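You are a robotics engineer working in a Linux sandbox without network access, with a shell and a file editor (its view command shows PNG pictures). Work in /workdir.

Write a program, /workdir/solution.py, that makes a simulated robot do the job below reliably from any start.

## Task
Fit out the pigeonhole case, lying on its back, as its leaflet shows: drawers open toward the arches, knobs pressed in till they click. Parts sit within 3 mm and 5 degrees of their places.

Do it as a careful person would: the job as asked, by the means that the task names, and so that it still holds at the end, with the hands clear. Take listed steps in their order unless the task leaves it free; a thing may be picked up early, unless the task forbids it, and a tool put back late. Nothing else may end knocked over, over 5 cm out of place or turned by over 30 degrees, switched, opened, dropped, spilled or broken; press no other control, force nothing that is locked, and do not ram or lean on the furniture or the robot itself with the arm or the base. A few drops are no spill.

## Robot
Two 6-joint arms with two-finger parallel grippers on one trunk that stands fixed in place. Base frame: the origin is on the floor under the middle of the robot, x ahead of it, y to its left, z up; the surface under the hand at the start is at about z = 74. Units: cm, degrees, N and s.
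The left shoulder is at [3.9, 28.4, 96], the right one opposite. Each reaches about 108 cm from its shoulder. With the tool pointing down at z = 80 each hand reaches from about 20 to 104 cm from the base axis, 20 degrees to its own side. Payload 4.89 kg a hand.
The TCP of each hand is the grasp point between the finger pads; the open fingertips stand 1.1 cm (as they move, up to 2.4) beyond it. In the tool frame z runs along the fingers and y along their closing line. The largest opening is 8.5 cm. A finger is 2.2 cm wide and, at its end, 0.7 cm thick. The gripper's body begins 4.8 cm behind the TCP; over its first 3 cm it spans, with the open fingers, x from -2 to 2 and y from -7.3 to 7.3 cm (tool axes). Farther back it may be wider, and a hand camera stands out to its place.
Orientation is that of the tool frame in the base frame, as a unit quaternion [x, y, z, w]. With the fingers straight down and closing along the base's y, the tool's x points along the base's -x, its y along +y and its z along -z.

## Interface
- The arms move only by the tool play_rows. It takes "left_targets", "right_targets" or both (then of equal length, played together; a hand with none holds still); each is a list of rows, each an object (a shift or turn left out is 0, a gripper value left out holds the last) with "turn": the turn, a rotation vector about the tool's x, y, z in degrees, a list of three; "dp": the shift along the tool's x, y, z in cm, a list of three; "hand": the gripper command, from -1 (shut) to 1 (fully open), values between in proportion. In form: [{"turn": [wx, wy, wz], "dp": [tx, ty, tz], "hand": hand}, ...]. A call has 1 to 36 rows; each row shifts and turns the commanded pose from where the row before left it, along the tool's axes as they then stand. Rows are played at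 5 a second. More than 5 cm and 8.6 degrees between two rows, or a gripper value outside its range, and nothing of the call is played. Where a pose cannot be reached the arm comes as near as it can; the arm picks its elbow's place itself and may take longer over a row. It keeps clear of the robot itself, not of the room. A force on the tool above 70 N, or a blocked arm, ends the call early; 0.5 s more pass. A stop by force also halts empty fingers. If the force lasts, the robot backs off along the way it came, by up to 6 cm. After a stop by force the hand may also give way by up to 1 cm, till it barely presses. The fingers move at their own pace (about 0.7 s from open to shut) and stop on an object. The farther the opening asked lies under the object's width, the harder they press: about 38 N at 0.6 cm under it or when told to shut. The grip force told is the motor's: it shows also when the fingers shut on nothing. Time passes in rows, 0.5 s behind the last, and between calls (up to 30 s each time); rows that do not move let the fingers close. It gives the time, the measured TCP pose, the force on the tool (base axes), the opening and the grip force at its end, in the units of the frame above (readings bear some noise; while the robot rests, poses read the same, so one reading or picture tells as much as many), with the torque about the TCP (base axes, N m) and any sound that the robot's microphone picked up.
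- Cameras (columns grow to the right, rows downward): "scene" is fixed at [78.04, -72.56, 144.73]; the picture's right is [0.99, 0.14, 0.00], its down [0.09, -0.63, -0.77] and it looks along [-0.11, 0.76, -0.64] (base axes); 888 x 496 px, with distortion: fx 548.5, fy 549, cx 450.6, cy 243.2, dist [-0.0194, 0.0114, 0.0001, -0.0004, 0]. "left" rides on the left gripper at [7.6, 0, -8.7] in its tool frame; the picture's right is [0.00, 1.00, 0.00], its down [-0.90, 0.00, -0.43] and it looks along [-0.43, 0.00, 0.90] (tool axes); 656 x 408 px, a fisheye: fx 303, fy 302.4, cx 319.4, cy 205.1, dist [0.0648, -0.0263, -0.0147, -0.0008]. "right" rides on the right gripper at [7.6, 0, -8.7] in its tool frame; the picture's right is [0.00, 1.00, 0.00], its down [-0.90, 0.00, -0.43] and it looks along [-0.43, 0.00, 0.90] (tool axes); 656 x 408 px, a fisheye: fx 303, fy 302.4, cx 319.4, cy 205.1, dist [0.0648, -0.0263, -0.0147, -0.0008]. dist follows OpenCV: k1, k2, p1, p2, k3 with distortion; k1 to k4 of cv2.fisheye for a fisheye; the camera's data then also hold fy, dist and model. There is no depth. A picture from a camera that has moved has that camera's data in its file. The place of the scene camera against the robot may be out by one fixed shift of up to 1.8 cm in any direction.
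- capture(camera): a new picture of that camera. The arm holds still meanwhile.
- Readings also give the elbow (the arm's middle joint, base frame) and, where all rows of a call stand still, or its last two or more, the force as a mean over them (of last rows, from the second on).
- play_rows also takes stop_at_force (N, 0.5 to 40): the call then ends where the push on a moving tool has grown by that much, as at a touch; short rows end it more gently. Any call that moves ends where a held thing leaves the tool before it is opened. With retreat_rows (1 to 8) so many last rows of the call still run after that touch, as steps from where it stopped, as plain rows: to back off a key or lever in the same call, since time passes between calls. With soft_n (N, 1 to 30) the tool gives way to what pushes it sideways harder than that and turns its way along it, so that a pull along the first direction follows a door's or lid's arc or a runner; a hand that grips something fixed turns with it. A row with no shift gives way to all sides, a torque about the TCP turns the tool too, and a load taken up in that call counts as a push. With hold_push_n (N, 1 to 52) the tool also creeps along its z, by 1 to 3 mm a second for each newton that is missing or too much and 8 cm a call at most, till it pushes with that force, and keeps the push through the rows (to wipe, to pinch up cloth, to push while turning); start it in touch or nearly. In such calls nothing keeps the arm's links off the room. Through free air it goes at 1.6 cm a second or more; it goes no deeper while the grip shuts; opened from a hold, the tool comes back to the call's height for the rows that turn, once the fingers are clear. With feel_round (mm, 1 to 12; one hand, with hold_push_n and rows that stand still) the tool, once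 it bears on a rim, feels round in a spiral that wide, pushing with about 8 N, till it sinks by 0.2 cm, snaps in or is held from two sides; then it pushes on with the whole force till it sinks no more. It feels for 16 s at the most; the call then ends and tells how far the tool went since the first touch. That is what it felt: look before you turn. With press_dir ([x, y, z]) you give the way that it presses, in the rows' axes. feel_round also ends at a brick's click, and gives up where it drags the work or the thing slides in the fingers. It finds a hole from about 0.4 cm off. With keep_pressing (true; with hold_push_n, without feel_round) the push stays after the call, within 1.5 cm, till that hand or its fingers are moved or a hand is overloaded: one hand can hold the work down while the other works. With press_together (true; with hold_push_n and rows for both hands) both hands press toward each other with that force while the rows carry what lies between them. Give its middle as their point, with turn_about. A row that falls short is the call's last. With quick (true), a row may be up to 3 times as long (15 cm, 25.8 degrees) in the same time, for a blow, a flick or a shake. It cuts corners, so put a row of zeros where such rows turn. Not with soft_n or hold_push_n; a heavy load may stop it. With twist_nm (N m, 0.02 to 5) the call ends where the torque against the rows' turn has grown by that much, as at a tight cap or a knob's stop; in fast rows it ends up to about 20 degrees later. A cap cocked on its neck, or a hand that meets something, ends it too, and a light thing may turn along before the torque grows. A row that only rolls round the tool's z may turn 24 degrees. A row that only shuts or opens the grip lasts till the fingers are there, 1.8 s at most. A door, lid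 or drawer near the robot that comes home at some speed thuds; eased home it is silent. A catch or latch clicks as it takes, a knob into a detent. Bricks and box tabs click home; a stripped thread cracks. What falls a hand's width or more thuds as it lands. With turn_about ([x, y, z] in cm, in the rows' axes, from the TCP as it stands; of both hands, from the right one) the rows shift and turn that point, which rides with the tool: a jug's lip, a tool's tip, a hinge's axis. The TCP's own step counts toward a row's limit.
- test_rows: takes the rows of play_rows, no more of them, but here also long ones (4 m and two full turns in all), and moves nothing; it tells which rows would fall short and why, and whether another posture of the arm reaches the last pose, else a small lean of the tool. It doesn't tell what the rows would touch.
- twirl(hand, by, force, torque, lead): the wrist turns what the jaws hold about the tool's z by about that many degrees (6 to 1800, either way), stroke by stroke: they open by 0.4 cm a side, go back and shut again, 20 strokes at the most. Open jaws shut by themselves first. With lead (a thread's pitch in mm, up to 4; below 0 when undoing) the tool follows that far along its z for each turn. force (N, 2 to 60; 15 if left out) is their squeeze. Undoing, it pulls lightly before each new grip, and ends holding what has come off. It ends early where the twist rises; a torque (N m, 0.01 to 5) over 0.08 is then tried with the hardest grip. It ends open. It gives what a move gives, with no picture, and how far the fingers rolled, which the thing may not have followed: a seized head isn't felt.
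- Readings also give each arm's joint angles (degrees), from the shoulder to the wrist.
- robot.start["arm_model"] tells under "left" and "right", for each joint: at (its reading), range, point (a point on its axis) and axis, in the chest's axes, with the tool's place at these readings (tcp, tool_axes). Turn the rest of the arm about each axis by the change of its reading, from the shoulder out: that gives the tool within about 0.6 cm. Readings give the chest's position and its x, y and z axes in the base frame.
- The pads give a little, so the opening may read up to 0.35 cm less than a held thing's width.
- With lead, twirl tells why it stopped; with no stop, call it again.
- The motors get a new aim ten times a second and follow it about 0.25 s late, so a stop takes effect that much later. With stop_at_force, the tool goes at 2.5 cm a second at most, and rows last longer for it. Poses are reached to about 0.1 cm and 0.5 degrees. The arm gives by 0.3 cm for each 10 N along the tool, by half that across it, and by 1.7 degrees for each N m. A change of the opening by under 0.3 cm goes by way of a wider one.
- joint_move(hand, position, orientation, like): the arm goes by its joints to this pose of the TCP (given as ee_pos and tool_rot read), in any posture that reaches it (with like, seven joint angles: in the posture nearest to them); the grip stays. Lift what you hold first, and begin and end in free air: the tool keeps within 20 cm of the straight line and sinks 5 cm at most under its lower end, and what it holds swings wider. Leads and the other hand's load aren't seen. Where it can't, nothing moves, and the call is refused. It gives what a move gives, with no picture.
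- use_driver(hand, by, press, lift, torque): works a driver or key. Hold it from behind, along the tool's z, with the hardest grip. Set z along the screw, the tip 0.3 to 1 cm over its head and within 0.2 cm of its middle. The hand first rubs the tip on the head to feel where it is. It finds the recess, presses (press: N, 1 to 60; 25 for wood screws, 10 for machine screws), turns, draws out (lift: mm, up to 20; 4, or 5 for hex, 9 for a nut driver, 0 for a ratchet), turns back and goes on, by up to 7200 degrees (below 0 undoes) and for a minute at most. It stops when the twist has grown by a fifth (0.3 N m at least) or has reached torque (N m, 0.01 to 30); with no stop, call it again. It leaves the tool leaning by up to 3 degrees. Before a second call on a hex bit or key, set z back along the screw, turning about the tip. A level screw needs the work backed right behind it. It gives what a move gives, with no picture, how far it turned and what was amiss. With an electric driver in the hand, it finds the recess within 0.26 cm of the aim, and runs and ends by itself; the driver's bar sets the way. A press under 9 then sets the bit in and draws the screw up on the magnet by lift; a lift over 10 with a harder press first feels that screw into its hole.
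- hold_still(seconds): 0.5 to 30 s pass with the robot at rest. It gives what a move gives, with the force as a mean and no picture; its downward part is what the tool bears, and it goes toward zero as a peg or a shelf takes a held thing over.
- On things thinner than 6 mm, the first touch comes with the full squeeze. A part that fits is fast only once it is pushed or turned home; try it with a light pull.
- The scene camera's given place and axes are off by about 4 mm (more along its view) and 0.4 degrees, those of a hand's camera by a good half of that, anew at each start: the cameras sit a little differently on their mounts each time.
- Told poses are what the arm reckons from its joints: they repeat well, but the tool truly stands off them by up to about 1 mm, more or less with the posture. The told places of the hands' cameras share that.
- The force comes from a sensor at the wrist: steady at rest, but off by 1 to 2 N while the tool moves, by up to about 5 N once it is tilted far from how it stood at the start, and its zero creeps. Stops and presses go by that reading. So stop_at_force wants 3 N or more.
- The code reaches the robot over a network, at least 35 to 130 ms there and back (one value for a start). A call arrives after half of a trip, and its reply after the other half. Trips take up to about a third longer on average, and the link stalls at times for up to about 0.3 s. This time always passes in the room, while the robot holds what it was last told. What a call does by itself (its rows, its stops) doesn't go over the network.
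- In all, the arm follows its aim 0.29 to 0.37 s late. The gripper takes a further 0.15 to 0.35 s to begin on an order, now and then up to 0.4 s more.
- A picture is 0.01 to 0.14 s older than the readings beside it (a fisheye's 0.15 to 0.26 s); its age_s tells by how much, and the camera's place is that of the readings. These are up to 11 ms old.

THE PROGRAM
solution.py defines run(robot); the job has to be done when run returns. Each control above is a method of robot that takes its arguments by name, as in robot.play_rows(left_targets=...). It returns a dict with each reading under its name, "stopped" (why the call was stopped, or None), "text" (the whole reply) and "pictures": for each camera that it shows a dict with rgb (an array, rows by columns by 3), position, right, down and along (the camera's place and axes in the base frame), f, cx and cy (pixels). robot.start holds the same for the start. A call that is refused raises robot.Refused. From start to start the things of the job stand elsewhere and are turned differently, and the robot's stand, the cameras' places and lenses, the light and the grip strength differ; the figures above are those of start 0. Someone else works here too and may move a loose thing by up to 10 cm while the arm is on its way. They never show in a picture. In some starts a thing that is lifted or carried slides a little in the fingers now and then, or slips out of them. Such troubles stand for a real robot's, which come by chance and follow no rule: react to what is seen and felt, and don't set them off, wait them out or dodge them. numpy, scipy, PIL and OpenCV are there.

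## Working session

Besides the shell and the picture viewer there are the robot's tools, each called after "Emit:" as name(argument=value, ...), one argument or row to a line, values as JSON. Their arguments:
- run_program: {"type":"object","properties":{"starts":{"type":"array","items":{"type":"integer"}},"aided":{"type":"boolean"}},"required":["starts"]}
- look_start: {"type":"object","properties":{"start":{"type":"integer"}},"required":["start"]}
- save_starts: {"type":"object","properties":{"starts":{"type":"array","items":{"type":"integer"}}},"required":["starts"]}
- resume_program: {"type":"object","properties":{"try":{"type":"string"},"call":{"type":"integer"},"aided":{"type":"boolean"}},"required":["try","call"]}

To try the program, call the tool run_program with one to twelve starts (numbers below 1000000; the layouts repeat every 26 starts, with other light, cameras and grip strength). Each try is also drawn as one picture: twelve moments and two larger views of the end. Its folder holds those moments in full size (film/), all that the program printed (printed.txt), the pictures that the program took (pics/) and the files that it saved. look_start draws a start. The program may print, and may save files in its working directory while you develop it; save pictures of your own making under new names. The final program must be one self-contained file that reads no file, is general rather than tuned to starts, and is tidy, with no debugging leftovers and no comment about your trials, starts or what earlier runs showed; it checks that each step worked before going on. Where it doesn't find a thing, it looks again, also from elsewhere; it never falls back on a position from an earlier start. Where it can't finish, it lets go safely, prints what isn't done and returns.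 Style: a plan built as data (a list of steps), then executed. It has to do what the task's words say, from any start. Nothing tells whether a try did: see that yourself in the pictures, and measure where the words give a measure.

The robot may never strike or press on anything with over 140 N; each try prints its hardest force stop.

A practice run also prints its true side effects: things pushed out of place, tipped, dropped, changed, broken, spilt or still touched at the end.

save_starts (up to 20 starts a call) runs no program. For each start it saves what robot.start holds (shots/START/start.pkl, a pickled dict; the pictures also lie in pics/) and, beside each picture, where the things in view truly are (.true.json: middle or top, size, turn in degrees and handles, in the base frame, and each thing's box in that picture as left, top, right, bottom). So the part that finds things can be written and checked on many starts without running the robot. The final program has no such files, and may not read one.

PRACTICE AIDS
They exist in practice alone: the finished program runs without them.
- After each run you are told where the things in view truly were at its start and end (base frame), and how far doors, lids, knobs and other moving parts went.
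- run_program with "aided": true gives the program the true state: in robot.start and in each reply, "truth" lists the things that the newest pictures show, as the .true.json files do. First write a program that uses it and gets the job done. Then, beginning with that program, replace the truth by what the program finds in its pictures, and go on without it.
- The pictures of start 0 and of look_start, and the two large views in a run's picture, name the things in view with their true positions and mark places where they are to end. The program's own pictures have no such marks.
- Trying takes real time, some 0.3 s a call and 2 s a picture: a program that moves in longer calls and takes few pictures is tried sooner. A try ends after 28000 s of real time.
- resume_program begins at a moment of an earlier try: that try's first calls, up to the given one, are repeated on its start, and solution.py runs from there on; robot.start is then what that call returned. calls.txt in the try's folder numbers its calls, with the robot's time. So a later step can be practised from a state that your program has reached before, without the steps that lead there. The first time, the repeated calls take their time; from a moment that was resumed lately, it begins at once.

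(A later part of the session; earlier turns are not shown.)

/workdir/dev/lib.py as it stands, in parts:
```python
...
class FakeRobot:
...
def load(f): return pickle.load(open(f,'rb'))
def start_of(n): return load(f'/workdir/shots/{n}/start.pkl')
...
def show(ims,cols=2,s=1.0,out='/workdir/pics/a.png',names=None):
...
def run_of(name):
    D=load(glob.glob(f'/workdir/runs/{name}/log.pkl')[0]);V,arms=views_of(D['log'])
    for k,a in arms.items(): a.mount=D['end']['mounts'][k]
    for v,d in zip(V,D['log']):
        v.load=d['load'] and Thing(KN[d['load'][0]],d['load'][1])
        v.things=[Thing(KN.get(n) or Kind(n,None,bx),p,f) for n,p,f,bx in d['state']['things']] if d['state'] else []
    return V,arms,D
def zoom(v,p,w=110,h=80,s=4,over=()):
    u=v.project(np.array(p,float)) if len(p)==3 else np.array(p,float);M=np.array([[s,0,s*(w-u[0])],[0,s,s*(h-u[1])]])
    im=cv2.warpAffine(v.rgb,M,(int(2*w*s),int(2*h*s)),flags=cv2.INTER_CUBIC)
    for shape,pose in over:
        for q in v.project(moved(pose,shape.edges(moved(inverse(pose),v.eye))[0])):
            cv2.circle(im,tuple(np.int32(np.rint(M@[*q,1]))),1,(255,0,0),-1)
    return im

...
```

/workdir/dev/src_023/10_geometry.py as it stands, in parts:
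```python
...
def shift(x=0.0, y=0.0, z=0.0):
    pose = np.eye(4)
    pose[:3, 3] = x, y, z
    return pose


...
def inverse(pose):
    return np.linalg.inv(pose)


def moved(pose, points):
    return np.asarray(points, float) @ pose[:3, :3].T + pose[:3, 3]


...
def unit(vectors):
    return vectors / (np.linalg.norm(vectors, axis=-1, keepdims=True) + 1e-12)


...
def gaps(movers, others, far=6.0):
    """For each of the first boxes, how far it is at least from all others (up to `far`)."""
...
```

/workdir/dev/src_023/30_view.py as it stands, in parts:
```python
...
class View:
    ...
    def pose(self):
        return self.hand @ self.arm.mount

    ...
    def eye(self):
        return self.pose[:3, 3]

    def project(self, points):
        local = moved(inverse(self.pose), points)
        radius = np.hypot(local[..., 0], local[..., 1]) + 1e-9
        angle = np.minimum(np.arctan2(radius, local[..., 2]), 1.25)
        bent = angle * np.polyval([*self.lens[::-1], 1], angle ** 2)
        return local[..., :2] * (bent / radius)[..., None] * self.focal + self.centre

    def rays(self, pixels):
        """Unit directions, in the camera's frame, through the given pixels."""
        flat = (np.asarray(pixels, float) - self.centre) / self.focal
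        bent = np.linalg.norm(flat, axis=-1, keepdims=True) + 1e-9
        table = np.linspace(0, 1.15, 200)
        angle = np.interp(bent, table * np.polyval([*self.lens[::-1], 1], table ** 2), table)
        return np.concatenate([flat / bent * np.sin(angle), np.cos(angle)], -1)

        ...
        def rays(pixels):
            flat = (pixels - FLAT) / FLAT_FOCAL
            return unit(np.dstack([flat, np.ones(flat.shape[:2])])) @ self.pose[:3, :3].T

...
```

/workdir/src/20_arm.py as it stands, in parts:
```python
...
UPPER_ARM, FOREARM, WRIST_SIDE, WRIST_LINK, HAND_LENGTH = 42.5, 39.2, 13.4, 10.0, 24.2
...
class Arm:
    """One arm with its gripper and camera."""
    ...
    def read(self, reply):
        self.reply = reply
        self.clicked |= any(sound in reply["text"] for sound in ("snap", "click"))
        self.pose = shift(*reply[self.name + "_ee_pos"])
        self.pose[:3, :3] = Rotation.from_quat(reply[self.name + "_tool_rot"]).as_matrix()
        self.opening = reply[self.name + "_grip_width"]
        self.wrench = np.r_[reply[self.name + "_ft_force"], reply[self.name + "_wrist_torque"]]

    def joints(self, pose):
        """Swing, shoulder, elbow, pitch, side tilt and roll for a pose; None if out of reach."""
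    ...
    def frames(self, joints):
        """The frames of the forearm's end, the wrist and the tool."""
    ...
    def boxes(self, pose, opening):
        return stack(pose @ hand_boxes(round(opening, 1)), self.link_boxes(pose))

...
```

```bash
cd /workdir && cat src/80_fitter.py; cat dev/t79.py; cat dev/lib.py; cat dev/t27.py
```

```text
# -------------------------------------------------------------------- fitting the parts

# Ways to try a part that does not go in: along x, along y, and with its ends swung apart.
SHAKES = [(0, 0, 1), (0, 0, -1), (0, 1, 0), (0, -1, 0), (1, 0, 0), (-1, 0, 0), (0, 0, 0)]
NUDGES = [(0, 0, 0), (0, 0, 0), *SHAKES, (0, 1, 1), (0, -1, -1), (0, 1, -1), (0, -1, 1)]
HOVER = 1.3     # a part is aimed from this far over where it meets the case


def nudge(kind, way, size):
    x, y, swing = np.array(way) * size
    return shift(x, y) @ turn(z=np.degrees(swing / max(kind.length / 2, 4.5)))


class Fitter:
    """Works through the plan, one part at a time."""

    def __init__(self, bench):
        self.bench, self.finder, self.planner = bench, Finder(bench), Planner(bench)

    # ---- taking a part up and setting it down

    @staticmethod
    def just_over(part, grasp, opening):
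        """The pose over a grasp, along the pads, at which the fingertips are clear of the part."""
        rise = UP - grasp[:3, 1] * grasp[2, 1]
        depth = highest(part.boxes) - lowest(grasp @ hand_boxes(round(opening, 1))[:2])
        return shift(*rise / rise[2] * (depth + 1.1)) @ grasp

    def pick(self, move):
        """Looks at the part on the way down to it, grips it and lifts it."""
        bench, arm, part, grip = self.bench, move.arm, move.part, move.grip
        kind, others, views = part.kind, bench.boxes(part), []
        if kind is CORNICE and move.place is not None:
            for x in (-13, 13):
                views += bench.look_at(arm, moved(part.pose, (x, 0, 0)), TABLE + 18,
                                       heading(part.pose) + np.array([90, -90, 45, -45, 0, 180]))
        grasp = part.pose @ grip.swing @ move.hold
        bench.travel(arm, arm.lifted(self.just_over(part, grasp, grip.opening), grip.opening))
        arm.grip(grip.opening)
        for descend in (True, False):
            views.append(arm.look())
            pose, support = self.finder.measure(views, kind, part.pose, others, 6)
            near = fit(views[-1:], kind.shape, pose, (0.1, 0.1, 0.1, 0, 0, 0), others, (3,))[0]
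            seen = agreement(views[-1], kind.shape, near, others)
            note("pick", support, seen, as_step(inverse(part.pose) @ pose))
            if support < 0.33 or seen < 0.25:
                raise Trouble(f"the {kind.name} is not where it was")
            part.pose = pose
            grasp = pose @ grip.swing @ move.hold
            if descend:
                near = self.just_over(part, grasp, grip.opening)
                over = arm.lifted(near, grip.opening)
                arm.play(line(arm.pose, over) + line(over, near, 0.5) + line(near, grasp, 0.2),
                         stop_at_force=5)
                if distance(arm.pose, grasp) > 0.4:
                    raise Trouble(f"the fingers met something beside the {kind.name}")
        arm.settle(grasp)
        arm.grip(0)
        off = as_step(inverse(grasp) @ arm.pose) * (1, 0, 1, 0, 1, 0)
        self.check_held(move)
        view, spread = arm.look(), (0.07, 0.03, 0, kind is KNOB, 0, 0)
        pose, support = fit([view], kind.shape, view.hand @ inverse(move.hold @ as_pose(off)), spread,
                            others, pivot=grip.pivot)
        note("shut", arm.opening, off, support, as_step(move.hold @ as_pose(off) @ inverse(view.hand) @ pose))
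        if support < 0.15:
            raise Trouble(f"the {kind.name} is not seen in the fingers")
        arm.load = Thing(kind, inverse(view.hand) @ pose)
        bench.things.remove(part)
        clear = shift(z=2.5) @ arm.pose
        arm.play(line(arm.pose, clear, 0.5)
                 + line(clear, arm.lifted(clear, grip.opening, arm.load.boxes), 1.5))
        self.check_held(move)

    @staticmethod
    def holds(move):
        return abs(move.arm.opening + 0.05 - move.grip.width) < move.grip.slack

    def check_held(self, move):
        if not self.holds(move):
            raise Trouble(f"the {move.part.kind.name} is not in the fingers")

    def in_hand(self, move, view, doubtful):
        """Measures how the part sits in the fingers: it may have slid or swung round."""
        kind, pivot, others = move.part.kind, move.grip.pivot, self.bench.boxes()
        last, spread = view.hand @ move.arm.load.pose, (0.02, 0.03, 0.06, kind is KNOB, 1, 0)
        slides, pitches = [(0, z) for z in np.arange(0, min(move.grip.depth, 1.1), 0.25)], [0]
        if doubtful:
            slides += [(x, 0) for x in (-0.6, -0.3, 0.3, 0.6)]
            pitches += [-2.5, 2.5, -5, 5, -8, 8]
        tried = []
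        for (x, z), pitch in itertools.product(slides, pitches):
            guess = shift(z=-z) @ last @ pivot @ shift(x) @ turn(y=pitch) @ inverse(pivot)
            pose = fit([view], kind.shape, guess, spread, others, (4, 3, 2), pivot=pivot)[0]
            doubt = 0.15 * bool(x or z) + 0.015 * abs(pitch)
            tried.append((agreement(view, kind.shape, pose, others) - doubt, pose))
        score, pose = max(tried, key=lambda entry: entry[0])
        note("held", score, tried[0][0], as_step(inverse(last @ pivot) @ pose @ pivot))
        move.arm.load.pose = inverse(view.hand) @ pose

    def let_go(self, move):
        """Opens the fingers and raises them just over the part."""
        arm, part = move.arm, move.part
        part.pose, arm.load = arm.pose @ arm.load.pose, None
        self.bench.things.append(part)
        arm.grip(move.grip.opening)
        arm.move(shift(z=0.4) @ self.just_over(part, arm.pose, move.grip.opening), 1.0)

    def set_down(self, move, spot):
        """Puts the part on the table, or back into its rack."""
        arm, kind = move.arm, move.part.kind
        entry = 1.5 if kind.rack else 0.2
        over = shift(z=entry + HOVER) @ spot @ inverse(arm.load.pose)
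        self.bench.travel(arm, arm.lifted(over, move.grip.opening, arm.load.boxes))
        self.check_held(move)
        arm.move(over, 0.5, stop_at_force=5)
        self.feel_in(arm, spot, entry, -0.3)
        self.check_held(move)
        self.let_go(move)
        move.part.pose = spot

    # ---- putting it in

    def sight(self, view, place):
        """Measures the case anew, and the parts round a place; returns where the part belongs."""
        bench, case, kind = self.bench, self.bench.case, view.arm.load.kind
        blockers = stack(view.hand @ view.arm.load.boxes,
                         *[thing.boxes for thing in bench.things if thing.kind is KNOB])
        pose, support = fit([view], CASE.shape, case.pose, (0.15, 0.15, 0, 0, 0, 0.4), blockers)
        note("case", support, as_step(inverse(case.pose) @ pose))
        if support < 0.35:
            raise Trouble("the case is not where it was")
        bench.place_case(pose)
        home = case.pose @ place
        if kind is KNOB:
            front = case.pose @ shift(*place[:2, 3])
            pose, support = fit([view], DRAWER_FRONT, front, (0.1, 0.1, 0, 0, 0, 0.5), blockers, (4, 3, 2))
            note("front", support, as_step(inverse(front) @ pose))
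            return shift(*(pose - front)[:3, 3]) @ home
        if kind not in (SLAT, DRAWER, VALANCE):
            return home
        plays = np.zeros((2, 2))        # how the dividers on either side sit in their grooves
        for thing in bench.things:
            aside = moved(inverse(home), thing.pose[:3, 3])[0]
            if thing.kind is DIVIDER and abs(aside) < 5:
                thing.pose, support = fit([view], DIVIDER_EDGE, thing.pose, (0.05, 0.1, 0, 0, 0, 0.2),
                                          blockers, (4, 3, 2))
                x, y, _ = moved(inverse(case.pose), thing.pose[:3, 3])
                plays[int(aside > 0)] = np.clip((x - 8.2 * round(x / 8.2), y + 0.2), -0.12, 0.12)
                note("  divider", support, x, y)
        plays[:, 1] *= 1 if kind is SLAT else 0.5
        return home @ shift(*plays.mean(0)) @ turn(z=np.degrees((plays[1, 1] - plays[0, 1]) / 7.8))

    @staticmethod
    def feel_in(arm, home, entry, end):
        """Lowers the part from `entry` to `end` over its home, giving way where it is pushed.

        Where it stops short it is shaken a little.  Returns how high it has come to rest.
        """
        kind = arm.load.kind
        foot, aim = (pose @ shift(z=-kind.height) for pose in (arm.load.pose, home))
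        start = shift(z=entry + 0.3) @ aim @ inverse(foot)
        arm.move(shift(z=max(0, arm.pose[2, 3] - start[2, 3])) @ start, 0.5)
        if arm.move(start, 0.1, stop_at_force=3.5):
            return (arm.pose @ foot - aim)[2, 3]
        arm.settle(start, foot)
        arm.wait()
        free, touched, heights, shakes = arm.wrench, False, [], 0
        for _ in range(70):
            now = arm.pose @ foot
            height = now[2, 3] - aim[2, 3]
            force, twist, pivoting = arm.contact(free, now[:3, 3])
            guided = height < entry - 1
            firm, press = (6, force[2]) if guided else (3, max(force[2], pivoting / 5.5))
            note("   feel", as_step(inverse(aim) @ now), force, twist, pivoting)
            heights = heights + [height] if press > 0.6 * firm else []
            stalled = len(heights) > 2 and heights[-3] - height < 0.04
            if height < end + 0.05 or (stalled and (shakes > 1 or height < max(end + 0.15, 0.15, entry - 3))):
                break
            if stalled:
                note("   shake")
                shakes, heights = shakes + 1, []
                arm.step(*[now @ nudge(kind, way, 0.1 + 0.06 * shakes) @ inverse(foot)
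                           for way in SHAKES for _ in range(2)])
                continue
            touched = touched or press > 1.5 or height < entry - 0.3
            if touched:
                push = np.r_[force[:2], 0.6 * twist / max(kind.length / 2, 6)]
                give = 0.03 * (push - push.clip(-0.35, 0.35)).clip(-3, 3)
                goal = shift(*give[:2]) @ now @ nudge(kind, (0, 0, 1), give[2].clip(-0.04, 0.04))
            else:
                goal = now @ as_pose(0.7 * as_step(inverse(now) @ shift(z=height) @ aim))
            if guided and height > max(end, 0) + 0.9 and press < 4:
                goal = shift(z=-min(2.5, height - max(end, 0) - 0.3)) @ goal
                if arm.play(line(arm.pose, goal @ inverse(foot), 0.3) + [goal @ inverse(foot)] * 2,
                            stop_at_force=8):
                    return (arm.pose @ foot - aim)[2, 3]
            else:
                pace = 0.2 if height < entry - 0.35 and press < 1.2 else 0.03 * (firm + 0.5 - press)
                arm.step(shift(z=-np.clip(pace, -0.05, height - end)) @ goal @ inverse(foot))
        return height

    def insert(self, move):
        """Brings the part over its place, aims it by sight and feels it in."""
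        bench, arm, kind = self.bench, move.arm, move.part.kind
        turned = turn(z=45 * round((heading(move.goal) - heading(bench.case.pose)) / 45))
        home, nudges = bench.case.pose @ move.place @ turned, iter(NUDGES)

        def tool(height):
            return shift(z=height) @ home @ inverse(arm.load.pose)

        bench.travel(arm, arm.lifted(tool(kind.entry + 2.5), move.grip.opening, arm.load.boxes))
        for attempt in range(len(NUDGES) + 1):
            self.check_held(move)
            view = arm.look()
            self.in_hand(move, view, attempt > 1)
            home = self.sight(view, move.place) @ turned
            if not attempt:
                arm.move(tool(kind.entry + HOVER), 0.5, stop_at_force=6)
                continue
            arm.clicked, way = False, next(nudges)
            end, deep = move.proud or -0.3, 0.33
            if kind.flush:      # it is in once the fingertips are down on the rim
                end = RIM - lowest(tool(0) @ hand_boxes(move.grip.width)[:2])
                deep = end + 0.16
            height = self.feel_in(arm, home @ nudge(kind, way, 0.22), kind.entry, end)
            note("rest", way, end, height)
            if height < max(kind.entry - 3, deep) or arm.clicked:
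                self.check_held(move)
                return home
            if height > kind.entry + 0.2:       # it hangs lower than was thought
                arm.load.pose, height = arm.load.pose @ shift(z=kind.entry - height), kind.entry
                nudges = iter(NUDGES)
            arm.move(shift(z=kind.entry + HOVER - height) @ arm.pose, 0.4)
        raise Trouble(f"the {kind.name} does not go in")

    @staticmethod
    def click_in(arm):
        """Presses the knob harder and harder till it clicks."""
        for force in (8, 14, 22, 30):
            if arm.clicked:
                return
            arm.play([arm.pose] * 6, hold_push_n=force, press_dir=(-arm.pose[2, :3]).tolist())
            note("press", force, arm.pose[2, 3], arm.wrench)
        if not arm.clicked:
            raise Trouble("the knob does not click")

    @staticmethod
    def push_home(arm, kind, home):
        """Pushes a part down with the shut fingers; returns how far over its home they meet it."""
        arm.grip(0)
        corner = shift(1.1 * np.clip(-10 * arm.pose[2, 0], -1, 1), 0, fingertip(0))
        goal = shift(*moved(home, kind.thumb) - (arm.pose @ corner)[:3, 3]) @ arm.pose
        arm.move(shift(z=arm.pose[2, 3] - goal[2, 3]) @ goal)
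        for size, force in ((0, 4), (0.15, 6), (0.3, 10), (0.45, 15))[:4 if kind.tall else 2]:
            if size:
                arm.step(*[shift(*home[:3, :2] @ way[:2] * size) @ arm.pose
                           for way in SHAKES[2:] for _ in range(2)])
            arm.move(shift(z=goal[2, 3] - 0.45 - arm.pose[2, 3]) @ arm.pose, 0.15, stop_at_force=force)
            height = arm.pose[2, 3] - goal[2, 3]
            note("push", height, arm.wrench)
            if height < 0.2:
                break
        arm.move(shift(z=3) @ arm.pose, 1.5)
        return height

    def in_sight(self, arm, part):
        """Whether a picture shows the part where it has been put; else one from elsewhere."""
        bench = self.bench
        arm.move(arm.lifted(arm.pose, WIDE_OPEN), 1.5)
        arm.grip(WIDE_OPEN)
        for yaw in (None, 0, 90):
            views = [arm.look()] if yaw is None else bench.look_at(
                arm, part.pose[:3, 3], TABLE + 20, heading(bench.case.pose) + yaw + np.array([0, 180]))
            pose, support = fit(views, part.kind.shape, part.pose, (0.1, 0.1, 0, 0, 0, 0.5),
                                bench.boxes(part), (4, 3, 2))
            note("in sight", yaw, support, as_step(inverse(part.pose) @ pose))
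            if support > 0.25:
                return True
        return False

    def fit_in(self, move):
        """Fits the part that is in the fingers, and checks by touch and sight that it is home."""
        bench, arm, part, kind = self.bench, move.arm, move.part, move.part.kind
        home = self.insert(move)
        if kind is KNOB:
            self.click_in(arm)
        self.let_go(move)
        if slope(-arm.pose[:3, 2]) > 52:
            bench.travel(arm, shift(z=3) @ arm.pose @ turn(y=-40 * np.sign(arm.pose[2, 0])))
        height = 0.0 if kind is KNOB else self.push_home(arm, kind, home)
        part.pose = home if height < 0.25 else shift(z=height) @ home
        note("placed", height)
        if height < -0.3 or not self.in_sight(arm, part):
            raise Trouble(f"the {kind.name} is not in its place")
        part.fitted = height < 0.25     # one that has stuck is taken out and fitted again

    # ---- one step of the plan

    def withdraw(self, arm):
        arm.move(arm.lifted(arm.pose, arm.opening, arm.load.boxes if arm.load else stack()), 1.5)

    def look_again(self, part):
        """Forgets where a part was thought to be, and finds it anew."""
        self.bench.things = [thing for thing in self.bench.things if thing is not part]
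        self.finder.seek(part.kind, (part.pose @ part.kind.middle)[:3, 3] * (1, 1, 0) + (0, 0, TABLE + 3))

    def carry_out(self, move):
        self.bench.calibrate(move.arm)
        fallen = move.part.tilt > 2
        self.pick(move)
        if move.place is None:
            self.set_down(move, move.goal)
        else:
            self.fit_in(move)
        self.withdraw(move.arm)
        if fallen and move.place is None:
            self.look_again(move.part)

    def recover(self, move):
        """After a mishap: empties the hand, and finds again what may have moved."""
        arm, part = move.arm, move.part
        if arm.load and self.holds(move):
            self.withdraw(arm)
            self.set_down(move, self.planner.parking(move))
            self.withdraw(arm)
            self.bench.fit_case(self.bench.case.pose)
            return
        if arm.load:
            part.pose, arm.load = arm.pose @ arm.load.pose, None
        arm.grip(move.grip.opening)
        self.withdraw(arm)
        if not part.fitted:
            self.look_again(part)

    def work(self, kind, places):
        """Fits a part of this kind in each of the places, and strikes those off."""
        self.finder.take_stock(kind)
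        failed = None
        for _ in range(3 * len(places) + 6):
            move = failed or self.planner.plan(kind, places)
            note("recover" if failed else "move", kind.name, move.place is None or move.place[0, 3], move.arm.name, move.part.pose[:3, 3], move.part.tilt, move.grip, heading(move.hold), slope(-(move.part.pose @ move.hold)[:3, 2]), move.cost)
            try:
                (self.recover if failed else self.carry_out)(move)
                failed = None
            except Trouble as trouble:
                note("trouble", trouble)
                failed = move
                self.planner.shunned.append(move)
            if move.part.fitted:
                places[:] = [place for place in places if place is not move.place]
            if not places:
                return
        raise Trouble(f"too much went wrong with the {kind.name}")

    def stand_clear(self):
        """Lowers what is still held till it rests, lets go, and takes the hands away."""
        for arm in self.bench.arms:
            with contextlib.suppress(Trouble):
                if arm.load:
                    drop = lowest(arm.pose @ arm.load.boxes) - TABLE
                    arm.move(shift(z=-drop) @ arm.pose, 0.5, stop_at_force=4)
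                    arm.grip(min(WIDE_OPEN, arm.opening + 1.4))
                    arm.load = None
                self.withdraw(arm)
                if distance(arm.pose, arm.rest) > 2:
                    self.bench.travel(arm, arm.rest)


def run(robot):
    bench = Bench(robot)
    fitter = Fitter(bench)
    steps = [(kind, list(places)) for kind, places in PLAN]
    try:
        bench.explore()
        fitter.finder.take_stock(DIVIDER, SLAT, DRAWER, HOLDER, CORNICE, VALANCE, KNOB)
        for kind, places in steps:
            fitter.work(kind, places)
    except Trouble as trouble:
        print(f"Stopped: {trouble}.  Not fitted:",
              ", ".join(f"{len(places)} x {kind.name}" for kind, places in steps if places))
    fitter.stand_clear()
exec(open('/workdir/dev/lib.py').read())
def note(*a): pass
for f in sorted(glob.glob('/workdir/runs/02[23]_start*')):
    name=os.path.basename(f);D=load(f+'/log.pkl');T=D['end']['table'];r=FakeRobot(start_of(0));A={k:Arm(r,k) for k in('left','right')}
    g=[(gaps(A[d['arm']].boxes(d['hand'],d['opening']),T@FURNITURE[2:],20).min(),i,d['tag'].split('/')[1]) for i,d in enumerate(D['log']) if A[d['arm']].joints(d['hand']) is not None]
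    print(name[4:],[(round(a,1),i,t) for a,i,t in sorted(g)[:2]],end='; ')
print()
b,V=bench_at('024_start7',22);P=Planner(b);v=V[24];arm=v.arm
part=min(b.loose(DRAWER),key=lambda t:distance(t.pose,v.hand));b.things.remove(part);arm.load=Thing(DRAWER,inverse(v.hand)@part.pose);arm.opening=7.05
arm.pose=arm.lifted(v.hand,8.4,arm.load.boxes);print(arm.pose[:3,3],arm.joints(arm.pose),b.clearance(arm,[arm.pose]))
for h in (18,24,30,36,42):
    p=arm.raised(arm.pose,TABLE+h-arm.pose[2,3]);print(h,p[:3,3],arm.joints(p),b.clearance(arm,[p]))
"""dev: load the src files into one namespace"""
import glob,pickle,sys,os,time
import numpy as np
np.set_printoptions(precision=2,suppress=True,linewidth=170)
for _f in sorted(glob.glob('/workdir/src/*.py')):
    exec(compile(open(_f).read(),_f,'exec'))
class FakeRobot:
    def __init__(s,start): s.start=start
def load(f): return pickle.load(open(f,'rb'))
def start_of(n): return load(f'/workdir/shots/{n}/start.pkl')
import json
def truth(n):
    out={}
    for c in('scene','left','right'):
        for t in json.load(open(f'/workdir/shots/{n%26}/pics/000_{c}.true.json'))['things']: out[(t['name'],tuple(t['centre']))]=t
    return list(out.values())
_PIC=start_of(0)['pictures']['left']
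def views_of(log,arms=None):
    if arms is None:
        r=FakeRobot(start_of(0));arms={k:Arm(r,k) for k in('left','right')}
        for d in log: arms[d['arm']].mount=d['mount'].copy()
    V=[]
    for d in log:
        a=arms[d['arm']];a.pose=d['hand'];a.opening=d['opening']
        v=View(dict(_PIC,rgb=cv2.imdecode(d['rgb'],1)),a);v.tag=d['tag'];V.append(v)
    return V,arms
def show(ims,cols=2,s=1.0,out='/workdir/pics/a.png',names=None):
    o=[]
    for k,i in enumerate(ims):
        if i.dtype!=np.uint8: i=np.uint8(np.clip(i,0,1)*255)
        i=np.dstack([i]*3) if i.ndim==2 else i[...,::-1]
        i=np.ascontiguousarray(cv2.resize(i,None,fx=s,fy=s,interpolation=cv2.INTER_CUBIC if s>1 else cv2.INTER_AREA))
        cv2.putText(i,str(names[k] if names else k),(4,14),0,.5,(0,255,255));o.append(i)
    H=max(i.shape[0] for i in o);W=max(i.shape[1] for i in o)
    o=[cv2.copyMakeBorder(i,0,H-i.shape[0]+2,0,W-i.shape[1]+2,0) for i in o]
    while len(o)%cols: o.append(o[0]*0)
    cv2.imwrite(out,np.vstack([np.hstack(o[k:k+cols]) for k in range(0,len(o),cols)]))
def mosaic(V,g,z):
    num=0;den=1e-9
    for v in V:
        P=g.points(z);uv=v.project(P);w=sample(v.usable,uv)*(unit(v.eye-P)[...,2])**24
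        num=num+w[...,None]*sample(v.rgb,uv);den=den+w[...,None]
    return np.uint8(num/den)
def survey_of(n):
    f=sorted(glob.glob(f'/workdir/runs/*_start{n}/survey.pkl'))[-1];return load(f)
def bench_of(n):
    D=survey_of(n);V,arms=views_of(D['log'])
    for k,a in arms.items(): a.mount=D['mounts'][k]
    b=Bench(FakeRobot(start_of(n)));b.arms=[arms['left'],arms['right']];b.views=V
    b.table=D['table'];b.length=D['length']
    b.things=[Thing({"case":CASE,"leaflet":LEAFLET}[k],p,k=="case") for k,p in D['things']];b.case=b.things[0]
    b.room=stack(b.room,b.table@FURNITURE)
    return b
def crop(v,p,r=50,s=3):
    u=v.project(np.array(p,float));M=np.array([[s,0,s*(r-u[0])],[0,s,s*(r-u[1])]])
    return cv2.warpAffine(v.rgb,M,(2*r*s,2*r*s),flags=cv2.INTER_CUBIC)
def tpose(t): return shift(*t['centre'][:2],t['foot_top_z'][1])@turn(z=t['yaw'])
KN={k.name:k for k in(CASE,LEAFLET,HOLDER,DIVIDER,SLAT,DRAWER,KNOB,VALANCE,CORNICE)}
def run_of(name):
    D=load(glob.glob(f'/workdir/runs/{name}/log.pkl')[0]);V,arms=views_of(D['log'])
    for k,a in arms.items(): a.mount=D['end']['mounts'][k]
    for v,d in zip(V,D['log']):
        v.load=d['load'] and Thing(KN[d['load'][0]],d['load'][1])
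        v.things=[Thing(KN.get(n) or Kind(n,None,bx),p,f) for n,p,f,bx in d['state']['things']] if d['state'] else []
    return V,arms,D
def zoom(v,p,w=110,h=80,s=4,over=()):
    u=v.project(np.array(p,float)) if len(p)==3 else np.array(p,float);M=np.array([[s,0,s*(w-u[0])],[0,s,s*(h-u[1])]])
    im=cv2.warpAffine(v.rgb,M,(int(2*w*s),int(2*h*s)),flags=cv2.INTER_CUBIC)
    for shape,pose in over:
        for q in v.project(moved(pose,shape.edges(moved(inverse(pose),v.eye))[0])):
            cv2.circle(im,tuple(np.int32(np.rint(M@[*q,1]))),1,(255,0,0),-1)
    return im

def bench_at(name,i):
    """bench as it was at view i of a run"""
    V,arms,D=run_of(name);n=int(name.split('start')[1]);st=D['log'][i]['state']
    b=Bench(FakeRobot(start_of(n%26)));b.arms=[arms['left'],arms['right']]
    b.table,b.length,b.room,b.unknown=st['table'],st['length'],st['room'],st['unknown']
    b.room=stack(b.room[:1],b.table@FURNITURE)
    b.calibrated=list(b.arms);b.active=arms[st['active']];b.things=V[i].things;b.case=b.things[0]
    first=[v for v in V if v.tag.startswith('pick')][0]
    for k in (DIVIDER,SLAT): b.slots[k]=[t.pose for t in first.things if t.kind is k]
    return b,V
exec(open('/workdir/dev/lib.py').read())
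def note(*a): pass
def world(n):
    b=bench_of(n);b.things=[];b.unknown=stack();r=0;b.active=b.arms[0]
    for k,p in load(f'/workdir/dev/found{n}.pkl'):
        if k=='rack': kind=Kind('rack',None,stack(block(*(DIVIDER,SLAT)[r].rack,1.9,top=-7)));r+=1
        else: kind=KN[k]
        if kind is DRAWER: p=min([tpose(t) for t in truth(n) if 'drawer' in t['name']],key=lambda q:distance(p,q))
        b.things.append(Thing(kind,p))
    b.case=b.things[0];return b
if __name__=='__main__':
  for n in map(int,sys.argv[1:]):
    b=world(n);P=Planner(b);o=f'{n}:';T=time.time()
    for kind,places in PLAN:
        o+=' '+kind.name[:3].upper();places=list(places)
        for leg in range(9):
            parts=[t for t in b.things if t.kind is kind and not t.fitted]
            if not parts: break
            try: m=P.plan(kind,places)
            except Trouble: o+=' FAIL';break
            home=m.place is not None
            lean=round(np.degrees(np.arcsin((m.part.pose@m.hold)[2,0])))
            o+=' '+m.arm.name[0]+(f'{lean}' if lean else '')+(f'a{m.grip.aside}' if m.grip.aside else '')+(f's{m.grip.slew}' if m.grip.slew else '')+('L' if any(m.grip.face) else '')+(f'w' if m.grip.width!=kind.grips[0].width else '')+(f'({m.cost:.0f})' if m.cost>2.5 else '')+('' if home else '>')
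            b.things.remove(m.part);b.things.append(Thing(kind,m.goal,home));b.active=m.arm
            places=[p for p in places if p is not m.place]
    print(o,f'{time.time()-T:.0f}s',flush=True)
```

```bash
cd /workdir && export OMP_NUM_THREADS=1 && cat > dev/t80.py <<'E'
exec(open('/workdir/dev/lib.py').read())
def note(*a): pass
r=FakeRobot(start_of(0));A={k:Arm(r,k) for k in('left','right')}
for f in sorted(glob.glob('/workdir/runs/02[23]_start*')):
    name=os.path.basename(f);D=load(f+'/log.pkl');T=D['end']['table']
    o=[]
    for k in range(2,6):
        g=[]
        for i,d in enumerate(D['log']):
            a=A[d['arm']]
            if a.joints(d['hand']) is None: continue
            bx=a.boxes(d['hand'],d['opening']);gg=gaps(bx,T@FURNITURE[k:k+1],20.0)
            g.append((gg.min(),i,int(gg.argmin())-len(bx),d['tag'].split('/')[1][:4]))
        m=min(g)
        if m[0]<3:o.append(f"box{k}:{m[0]:.1f} v{m[1]} p{m[2]} {m[3]}")
    print(name[4:],D['end']['length'],o)
E
python dev/t80.py
```

```text
start27 125 []
start28 124 ['box3:1.9 v152 p-3 carr', 'box4:-5.2 v152 p-3 carr', 'box5:0.4 v151 p-3 carr']
start30 121 []
start32 111 []
start33 111 []
start34 122 ['box3:0.4 v142 p-3 carr', 'box4:-4.1 v142 p-3 carr']
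start35 125 ['box3:-0.5 v141 p-3 carr', 'box4:-3.0 v141 p-3 carr']
start38 123 ['box4:-1.9 v156 p-3 carr']
start45 124 ['box3:1.5 v124 p-3 carr']
start48 122 []
start49 121 []
start51 113 []
start52 125 []
start55 126 []
start56 117 []
start57 124 []
start59 111 []
start60 121 ['box3:0.5 v142 p-3 carr', 'box4:-4.1 v142 p-3 carr', 'box5:2.9 v142 p-3 carr']
start62 110 []
start63 120 []
start67 123 ['box4:2.4 v153 p-3 carr']
start69 120 []
start71 125 ['box3:1.5 v112 p-3 carr']
start73 122 ['box3:-0.4 v158 p-3 carr', 'box4:-6.8 v158 p-3 carr', 'box5:0.2 v158 p-3 carr']
```

```bash
cd /workdir && export OMP_NUM_THREADS=1 && cat > dev/t81.py <<'E'
exec(open('/workdir/dev/lib.py').read())
def note(*a): pass
r=FakeRobot(start_of(0));A={k:Arm(r,k) for k in('left','right')}
for name,i in (('023_start73',158),('022_start28',152),('022_start34',142),('023_start60',142),('022_start35',141),('022_start38',156)):
    D=load(f'/workdir/runs/{name}/log.pkl');T=D['end']['table'];d=D['log'][i];a=A[d['arm']]
    j=a.joints(d['hand']);f,w,t=a.frames(j);I=inverse(T)
    print(name,d['arm'],d['tag'],'j',j,'\n  base',moved(I,a.base),'elbow',(I@f@shift(z=-FOREARM))[:3,3],'fore end',(I@f)[:3,3],'wrist',(I@w)[:3,3],'tool',(I@t)[:3,3])
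E
python dev/t81.py; ls runs/023_start73 runs/024_start0; ls pics | head -30
```

```text
023_start73 right pick/carry_out/work j [ -1.73  85.82  21.87 -30.11  47.59 130.71] 
  base [ 38.92 -59.11  22.  ] elbow [ 69.27 -29.52  25.1 ] fore end [96.01 -3.45 13.19] wrist [86.66  6.15 13.19] tool [87.88 30.13  2.75]
022_start28 right pick/carry_out/work j [  5.31  83.58  20.5  -24.57  57.16 130.45] 
  base [ 42.15 -63.45  22.  ] elbow [ 69.12 -30.95  26.75] fore end [93.4  -1.69 17.21] wrist [83.09  6.86 17.21] tool [84.2  28.75  2.88]
022_start34 right pick/carry_out/work j [  0.17  86.02  20.14 -25.75  45.63 124.77] 
  base [ 37.11 -58.07  22.  ] elbow [ 67.   -28.    24.95] fore end [93.54 -1.29 14.04] wrist [84.04  8.15 14.04] tool [83.68 31.8   2.8 ]
023_start60 right pick/carry_out/work j [  0.12  85.53  21.52 -25.9   45.57 124.91] 
  base [ 37.11 -58.11  22.  ] elbow [ 67.01 -28.09  25.31] fore end [93.45 -1.53 13.82] wrist [83.96  7.92 13.82] tool [83.63 31.6   2.64]
022_start35 right pick/carry_out/work j [  3.6   88.68  19.82 -44.5   63.41 155.37] 
  base [ 41.23 -58.48  22.  ] elbow [ 68.2  -25.65  22.98] fore end [91.8   3.08 10.55] wrist [81.44 11.58 10.55] tool [87.22 35.69  2.12]
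022_start38 right pick/carry_out/work j [ -5.42  82.13  24.63 -28.24  59.87 -42.77] 
  base [ 32.08 -53.36  22.  ] elbow [ 64.53 -26.53  27.82] fore end [93.46 -2.62 16.52] wrist [84.92  7.71 16.52] tool [91.6  29.    2.81]
runs/023_start73:
calls.txt
film
film.png
log.pkl
notes.txt
pics
printed.txt
solution.py

runs/024_start0:
calls.txt
film
film.png
log.pkl
notes.txt
pics
printed.txt
solution.py
a.png
b.png
lay.png
m0.png
m1.png
m2.png
r0.png
r1.png
r10.png
r14.png
r18.png
r19.png
r24.png
r6.png
r7.png
s0.png
s1.png
s10.png
s11.png
s12.png
s13.png
s14.png
s15.png
s16.png
s17.png
s18.png
s19.png
s2.png
s20.png
s21.png
```

```bash
cd /workdir && ls runs/023_start73/film runs/024_start0/film; cat runs/024_start*/printed.txt | cut -c1-300 | head -40; ls dev | tr '\n' ' '
```

```text
runs/023_start73/film:
00_0s.png
01_50s.png
02_101s.png
03_210s.png
04_328s.png
05_505s.png
06_692s.png
07_950s.png
08_1171s.png
09_1442s.png
10_1687s.png
11_2074s.png

runs/024_start0/film:
00_0s.png
01_27s.png
02_64s.png
03_88s.png
04_138s.png
05_207s.png
06_291s.png
07_363s.png
08_516s.png
09_646s.png
10_851s.png
11_941s.png
base.py cal0.npy cal0l.npy cal0r.npy collect.py drops.pkl e1.py e2.py e3.py exp1.py exp2.py found0.pkl found1.pkl found10.pkl found11.pkl found12.pkl found13.pkl found14.pkl found15.pkl found16.pkl found17.pkl found18.pkl found19.pkl found2.pkl found20.pkl found21.pkl found22.pkl found23.pkl found24.pkl found3.pkl found4.pkl found5.pkl found6.pkl found7.pkl found8.pkl found9.pkl held.pkl hook.py hook_fall.py lib.py lines.py m1.py m2.py mk.sh mont.py nt.sh old_fitter.py ortho.py rum.py rum0.pkl rum10.pkl rum16.pkl rum20.pkl rum5.pkl src_018 src_019 src_020 src_021 src_022 src_023 sub.py t1.py t10.py t11.py t12.py t13.py t14.py t15.py t16.py t17.py t18.py t19.py t2.py t20.py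 t21.py t22.py t23.py t24.py t25.py t26.py t27.py t28.py t29.py t3.py t30.py t31.py t32.py t33.py t34.py t35.py t36.py t37.py t38.py t39.py t4.py t40.py t41.py t42.py t43.py t44.py t45.py t46.py t47.py t48.py t49.py t5.py t50.py t51.py t52.py t53.py t54.py t55.py t56.py t57.py t58.py t59.py t6.py t60.py t61.py t62.py t63.py t64.py t65.py t66.py t67.py t68.py t69.py t7.py t70.py t71.py t72.py t73.py t74.py t75.py t76.py t77.py t78.py t79.py t8.py t80.py t81.py t9.py w.sh 
```

View /workdir/runs/023_start73/film.png

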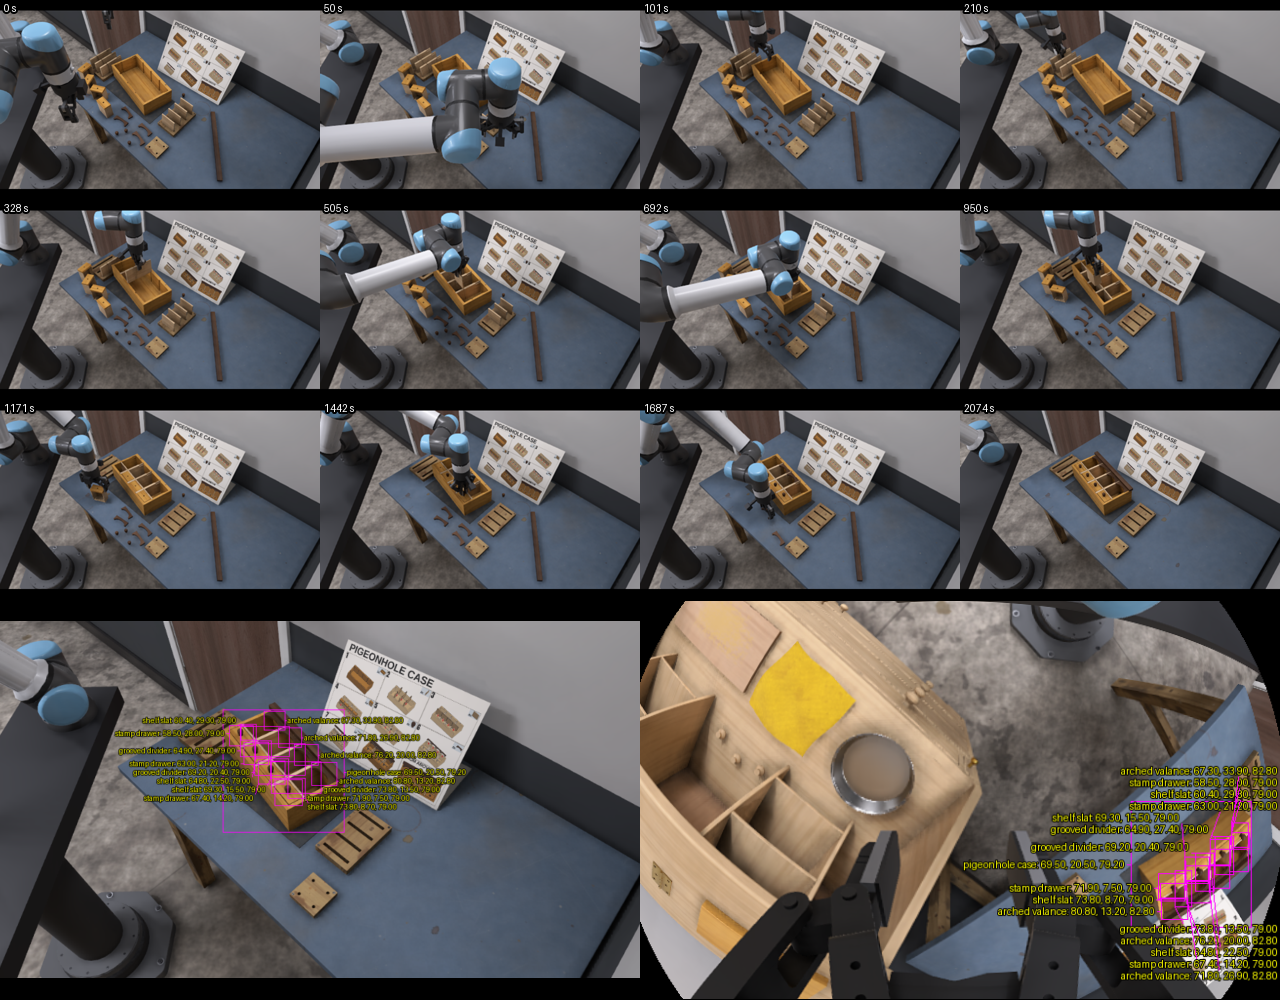

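```bash
cd /workdir && tail -n 30 dev/t76.py dev/t77.py dev/t78.py; grep -h -i -E "bureau|blocked|stopped" runs/024_start*/calls.txt runs/022_start33/calls.txt | cut -c1-250 | head -20
```

```text
==> dev/t76.py <==
exec(open('/workdir/dev/lib.py').read())
ims=[];names=[]
for name in ('023_start69','023_start59'):
    V,arms,D=run_of(name);T=D['end']['table']
    p=moved(T,(100,-25,15));sc=[]
    for i,v in enumerate(V[:60]):
        u=v.project(p);sc.append(np.linalg.norm((u-(328,150))/(1.6,1))+1000*(not v.shows(p[None],stack())[0]))
    for i in np.argsort(sc)[:3]:
        v=V[i];im=v.rgb.copy()
        for x in range(0,140,10):
            for y in (0,):
                q=moved(T,(x,y,0));u=v.project(q)
                if v.shows(q[None],stack())[0]: cv2.putText(im,str(x),tuple(np.int32(u)),0,.35,(255,255,0));cv2.circle(im,tuple(np.int32(u)),2,(255,0,0),-1)
        ims.append(im);names.append(f'{name} {i}')
    print(name,D['end']['length'],moved(inverse(T),[(6,-42,96),(6,42,96),(0,0,96)]))
show(ims,2,1.0,names=names)

==> dev/t77.py <==
exec(open('/workdir/dev/lib.py').read())
def ray(v,u): return v.eye, v.pose[:3,:3]@v.rays(np.array(u,float))
def hit(v,T,u,axis,val):
    e,d=ray(v,u);Ti=inverse(T);e=moved(Ti,e);d=Ti[:3,:3]@d
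    return e+d*(val-e[axis])/d[axis]
V,arms,D=run_of('023_start69');T=D['end']['table'];v=V[1]
a=hit(v,T,(272,82),2,-74);b=hit(v,T,(192,175),2,-74);print(a,b)
for u in ((195,97),(180,100),(120,165),(60,250),(25,310),(25,360)): print(u,hit(v,T,u,1,a[1]))
V,arms,D=run_of('023_start59');T=D['end']['table'];v=V[9]
print(hit(v,T,(908-658,425-410),2,-74),hit(v,T,(808-658,527-410),2,-74))
V,arms,D=run_of('023_start69');T=D['end']['table'];v=V[6]
print(hit(v,T,(905-658,12),2,-74),hit(v,T,(808-658,112),2,-74))

==> dev/t78.py <==
exec(open('/workdir/dev/lib.py').read())
def note(*a): pass
b,V=bench_at('022_start33',168);v=V[168];arm=v.arm
for i in range(156,169): print(i,V[i].hand[:3,3],arm.joints(V[i].hand),as_step(V[i].load.pose))
arm.pose=v.hand;print(arm.lifted(v.hand,v.opening,v.load.boxes)[:3,3])
b,V=bench_at('024_start0',69);P=Planner(b);m=P.plan(DRAWER,PLAN[2][1]);arm=m.arm;print(m.cost,m.goal[:3,3])
v=V[71];b.things=[t for t in b.things if t is not m.part];arm.load=Thing(DRAWER,inverse(m.hold));arm.opening=7.05
arm.pose=arm.lifted(v.hand,8.4,arm.load.boxes);arm.rest
goal=arm.lifted(shift(z=1.5)@m.goal@m.hold,8.4,arm.load.boxes);way=b.route(arm,goal);Ti=inverse(b.table)
for k in range(0,len(way),3):
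    f,w,t=arm.frames(arm.joints(way[k]));print(k,moved(Ti,way[k][:3,3]),'fore',moved(Ti,f[:3,3]),'elbow',moved(Ti@f,(0,0,-FOREARM)),arm.joints(way[k]).round(),round(b.clearance(arm,[way[k]]),1))
```

```bash
cd /workdir && export OMP_NUM_THREADS=1 && cat > dev/t82.py <<'E'
exec(open('/workdir/dev/lib.py').read())
C=[]
for f in sorted(glob.glob('/workdir/runs/02[234]_start*')):
    name=os.path.basename(f);D=load(f+'/log.pkl');T=D['end']['table']
    for i,d in enumerate(D['log']):
        cam=inverse(T)@d['hand']@D['end']['mounts'][d['arm']]
        p=moved(inverse(cam),[(76,-28,22),(64,-28,15),(90,-28,30)])
        if (p[:,2]>5).all():
            u=np.abs(p[:,:2]/p[:,2:]-(0,-0.25))/(1.2,0.6)
            C.append((u.max(),name,i,cam[:3,3],np.linalg.norm(p[0])))
C.sort(key=lambda c:c[0])
for c in C[:24]: print(round(c[0],2),*c[1:])
E
python dev/t82.py
```

```text
1.27 022_start35 1 [ 53.37 -19.01  45.62] 33.924147362455784
1.32 023_start69 1 [ 51.04 -16.22  45.85] 36.47908853490047
1.48 023_start56 128 [27.13 48.91 18.57] 91.17595770680678
1.48 022_start35 153 [57.88 41.29 32.05] 72.31697899667749
1.5 023_start73 1 [ 49.61 -14.87  44.71] 37.212390636761036
1.51 023_start56 130 [27.12 48.83 17.05] 91.18964021560114
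1.51 022_start30 57 [43.37 41.8  31.49] 77.63127005936249
1.52 022_start49 108 [33.28 24.09 18.44] 67.46411880193548
1.53 024_start1 1 [ 60.81 -14.23  43.56] 29.747479007351025
1.53 022_start34 1 [ 47.33 -11.6   46.46] 41.10186499467176
1.53 023_start56 129 [27.11 48.91 16.22] 91.30329440963538
1.57 024_start3 51 [ 5.41  6.57 16.34] 78.80387119698817
1.58 022_start49 110 [33.44 23.99 16.72] 67.40195141345768
1.59 024_start10 91 [91.95 45.18 16.68] 75.0938790245287
1.61 022_start49 109 [33.39 23.96 16.02] 67.46455312414682
1.62 022_start28 1 [ 49.25 -11.76  45.09] 38.887717991546005
1.69 022_start30 1 [ 40.35 -16.26  43.91] 43.45876121530293
1.7 024_start2 1 [ 54.93 -10.16  44.69] 35.731137889916496
1.73 022_start38 1 [ 64.32 -15.85  39.59] 24.354297556582537
1.73 024_start1 60 [ 6.96 21.51 17.6 ] 85.07575431601715
1.75 024_start3 52 [ 5.33  6.51 10.95] 79.42263582800418
1.75 024_start3 53 [ 5.35  6.73 10.97] 79.49477729002652
1.8 024_start0 1 [55.08 -6.28 46.72] 38.99802017111915
1.81 022_start49 165 [28.94 33.37 18.88] 77.40630510264991
```

```bash
cd /workdir && export OMP_NUM_THREADS=1 && cat > dev/t83.py <<'E'
exec(open('/workdir/dev/lib.py').read())
ims=[];names=[]
for name,i in (('022_start35',1),('023_start69',1),('024_start1',1),('022_start38',1),('023_start56',128),('022_start35',153)):
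    V,arms,D=run_of(name);T=D['end']['table'];v=V[i];im=v.rgb.copy()
    prof=[(64,-25,-9),(64,-25,17),(72,-25,17),(72,-25,24.5),(82,-25,24.5),(82,-25,32),(119,-25,32)]
    for a,b in zip(prof,prof[1:]):
        for t in np.linspace(0,1,12):
            q=moved(T,np.array(a)*(1-t)+np.array(b)*t)
            if (moved(inverse(v.pose),q)[2]>0): cv2.circle(im,tuple(np.int32(v.project(q))),1,(255,0,0),-1)
    ims.append(im);names.append(f'{name} {i}')
show(ims,2,1.0,names=names)
E
python dev/t83.py
```

```text
(no output)
```

View /workdir/pics/a.png

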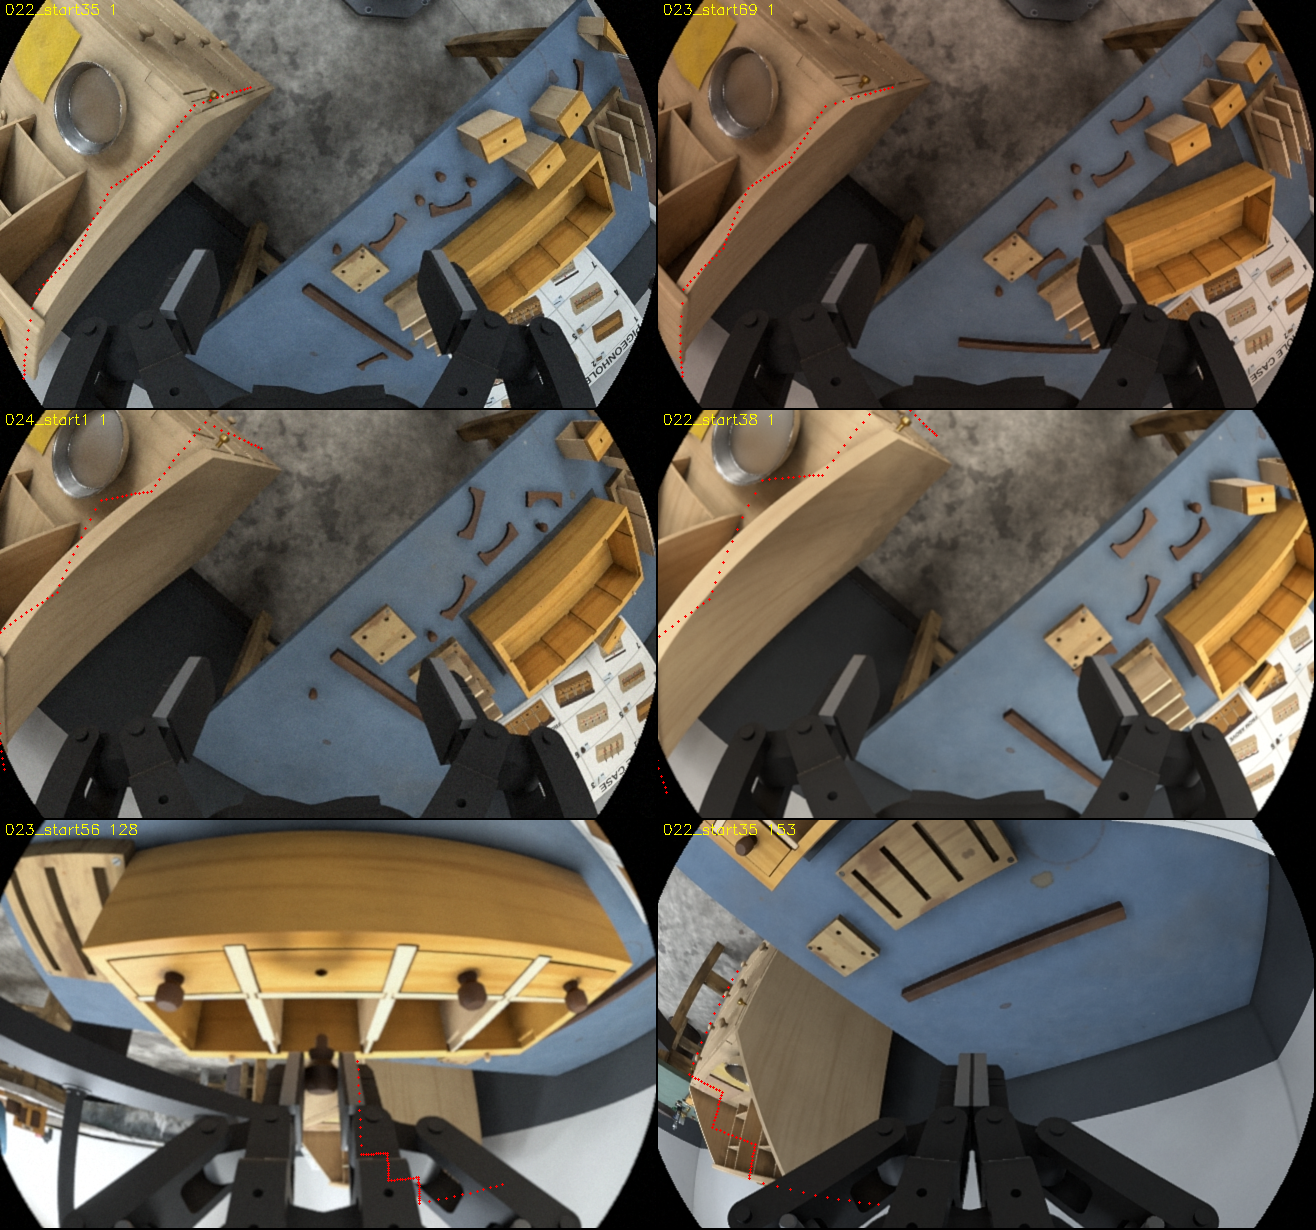

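```bash
cd /workdir && export OMP_NUM_THREADS=1 && cat > dev/t84.py <<'E'
exec(open('/workdir/dev/lib.py').read())
V,arms,D=run_of('022_start35');T=D['end']['table'];Ti=inverse(T)
def ray(v,u): return moved(Ti,v.eye), Ti[:3,:3]@unit(v.pose[:3,:3]@v.rays(np.array(u,float)))
def tri(*obs):
    A=0;b=0
    for v,u in obs:
        e,d=ray(v,u);P=np.eye(3)-np.outer(d,d);A=A+P;b=b+P@e
    x=np.linalg.solve(A,b);return x,[np.linalg.norm(np.cross(x-ray(v,u)[0],ray(v,u)[1])).round(2) for v,u in obs]
print(tri((V[1],(208,113)),(V[153],(83,205))))
print(tri((V[1],(42,325)),(V[153],(125,352))))
print(tri((V[1],(270,88)),(V[153],(113,123))))
show([zoom(V[1],(215,110),80,60,4),zoom(V[153],(90,200),80,60,4),zoom(V[1],(60,320),80,60,4),zoom(V[153],(110,340),80,60,4)],2)
E
python dev/t84.py
```

```text
(array([ 70.06, -26.02,   1.04]), [np.float64(0.7), np.float64(0.7)])
(array([ 89.68, -24.  ,  29.63]), [np.float64(1.22), np.float64(1.22)])
(array([ 65.35, -23.12, -20.61]), [np.float64(2.05), np.float64(2.05)])
```

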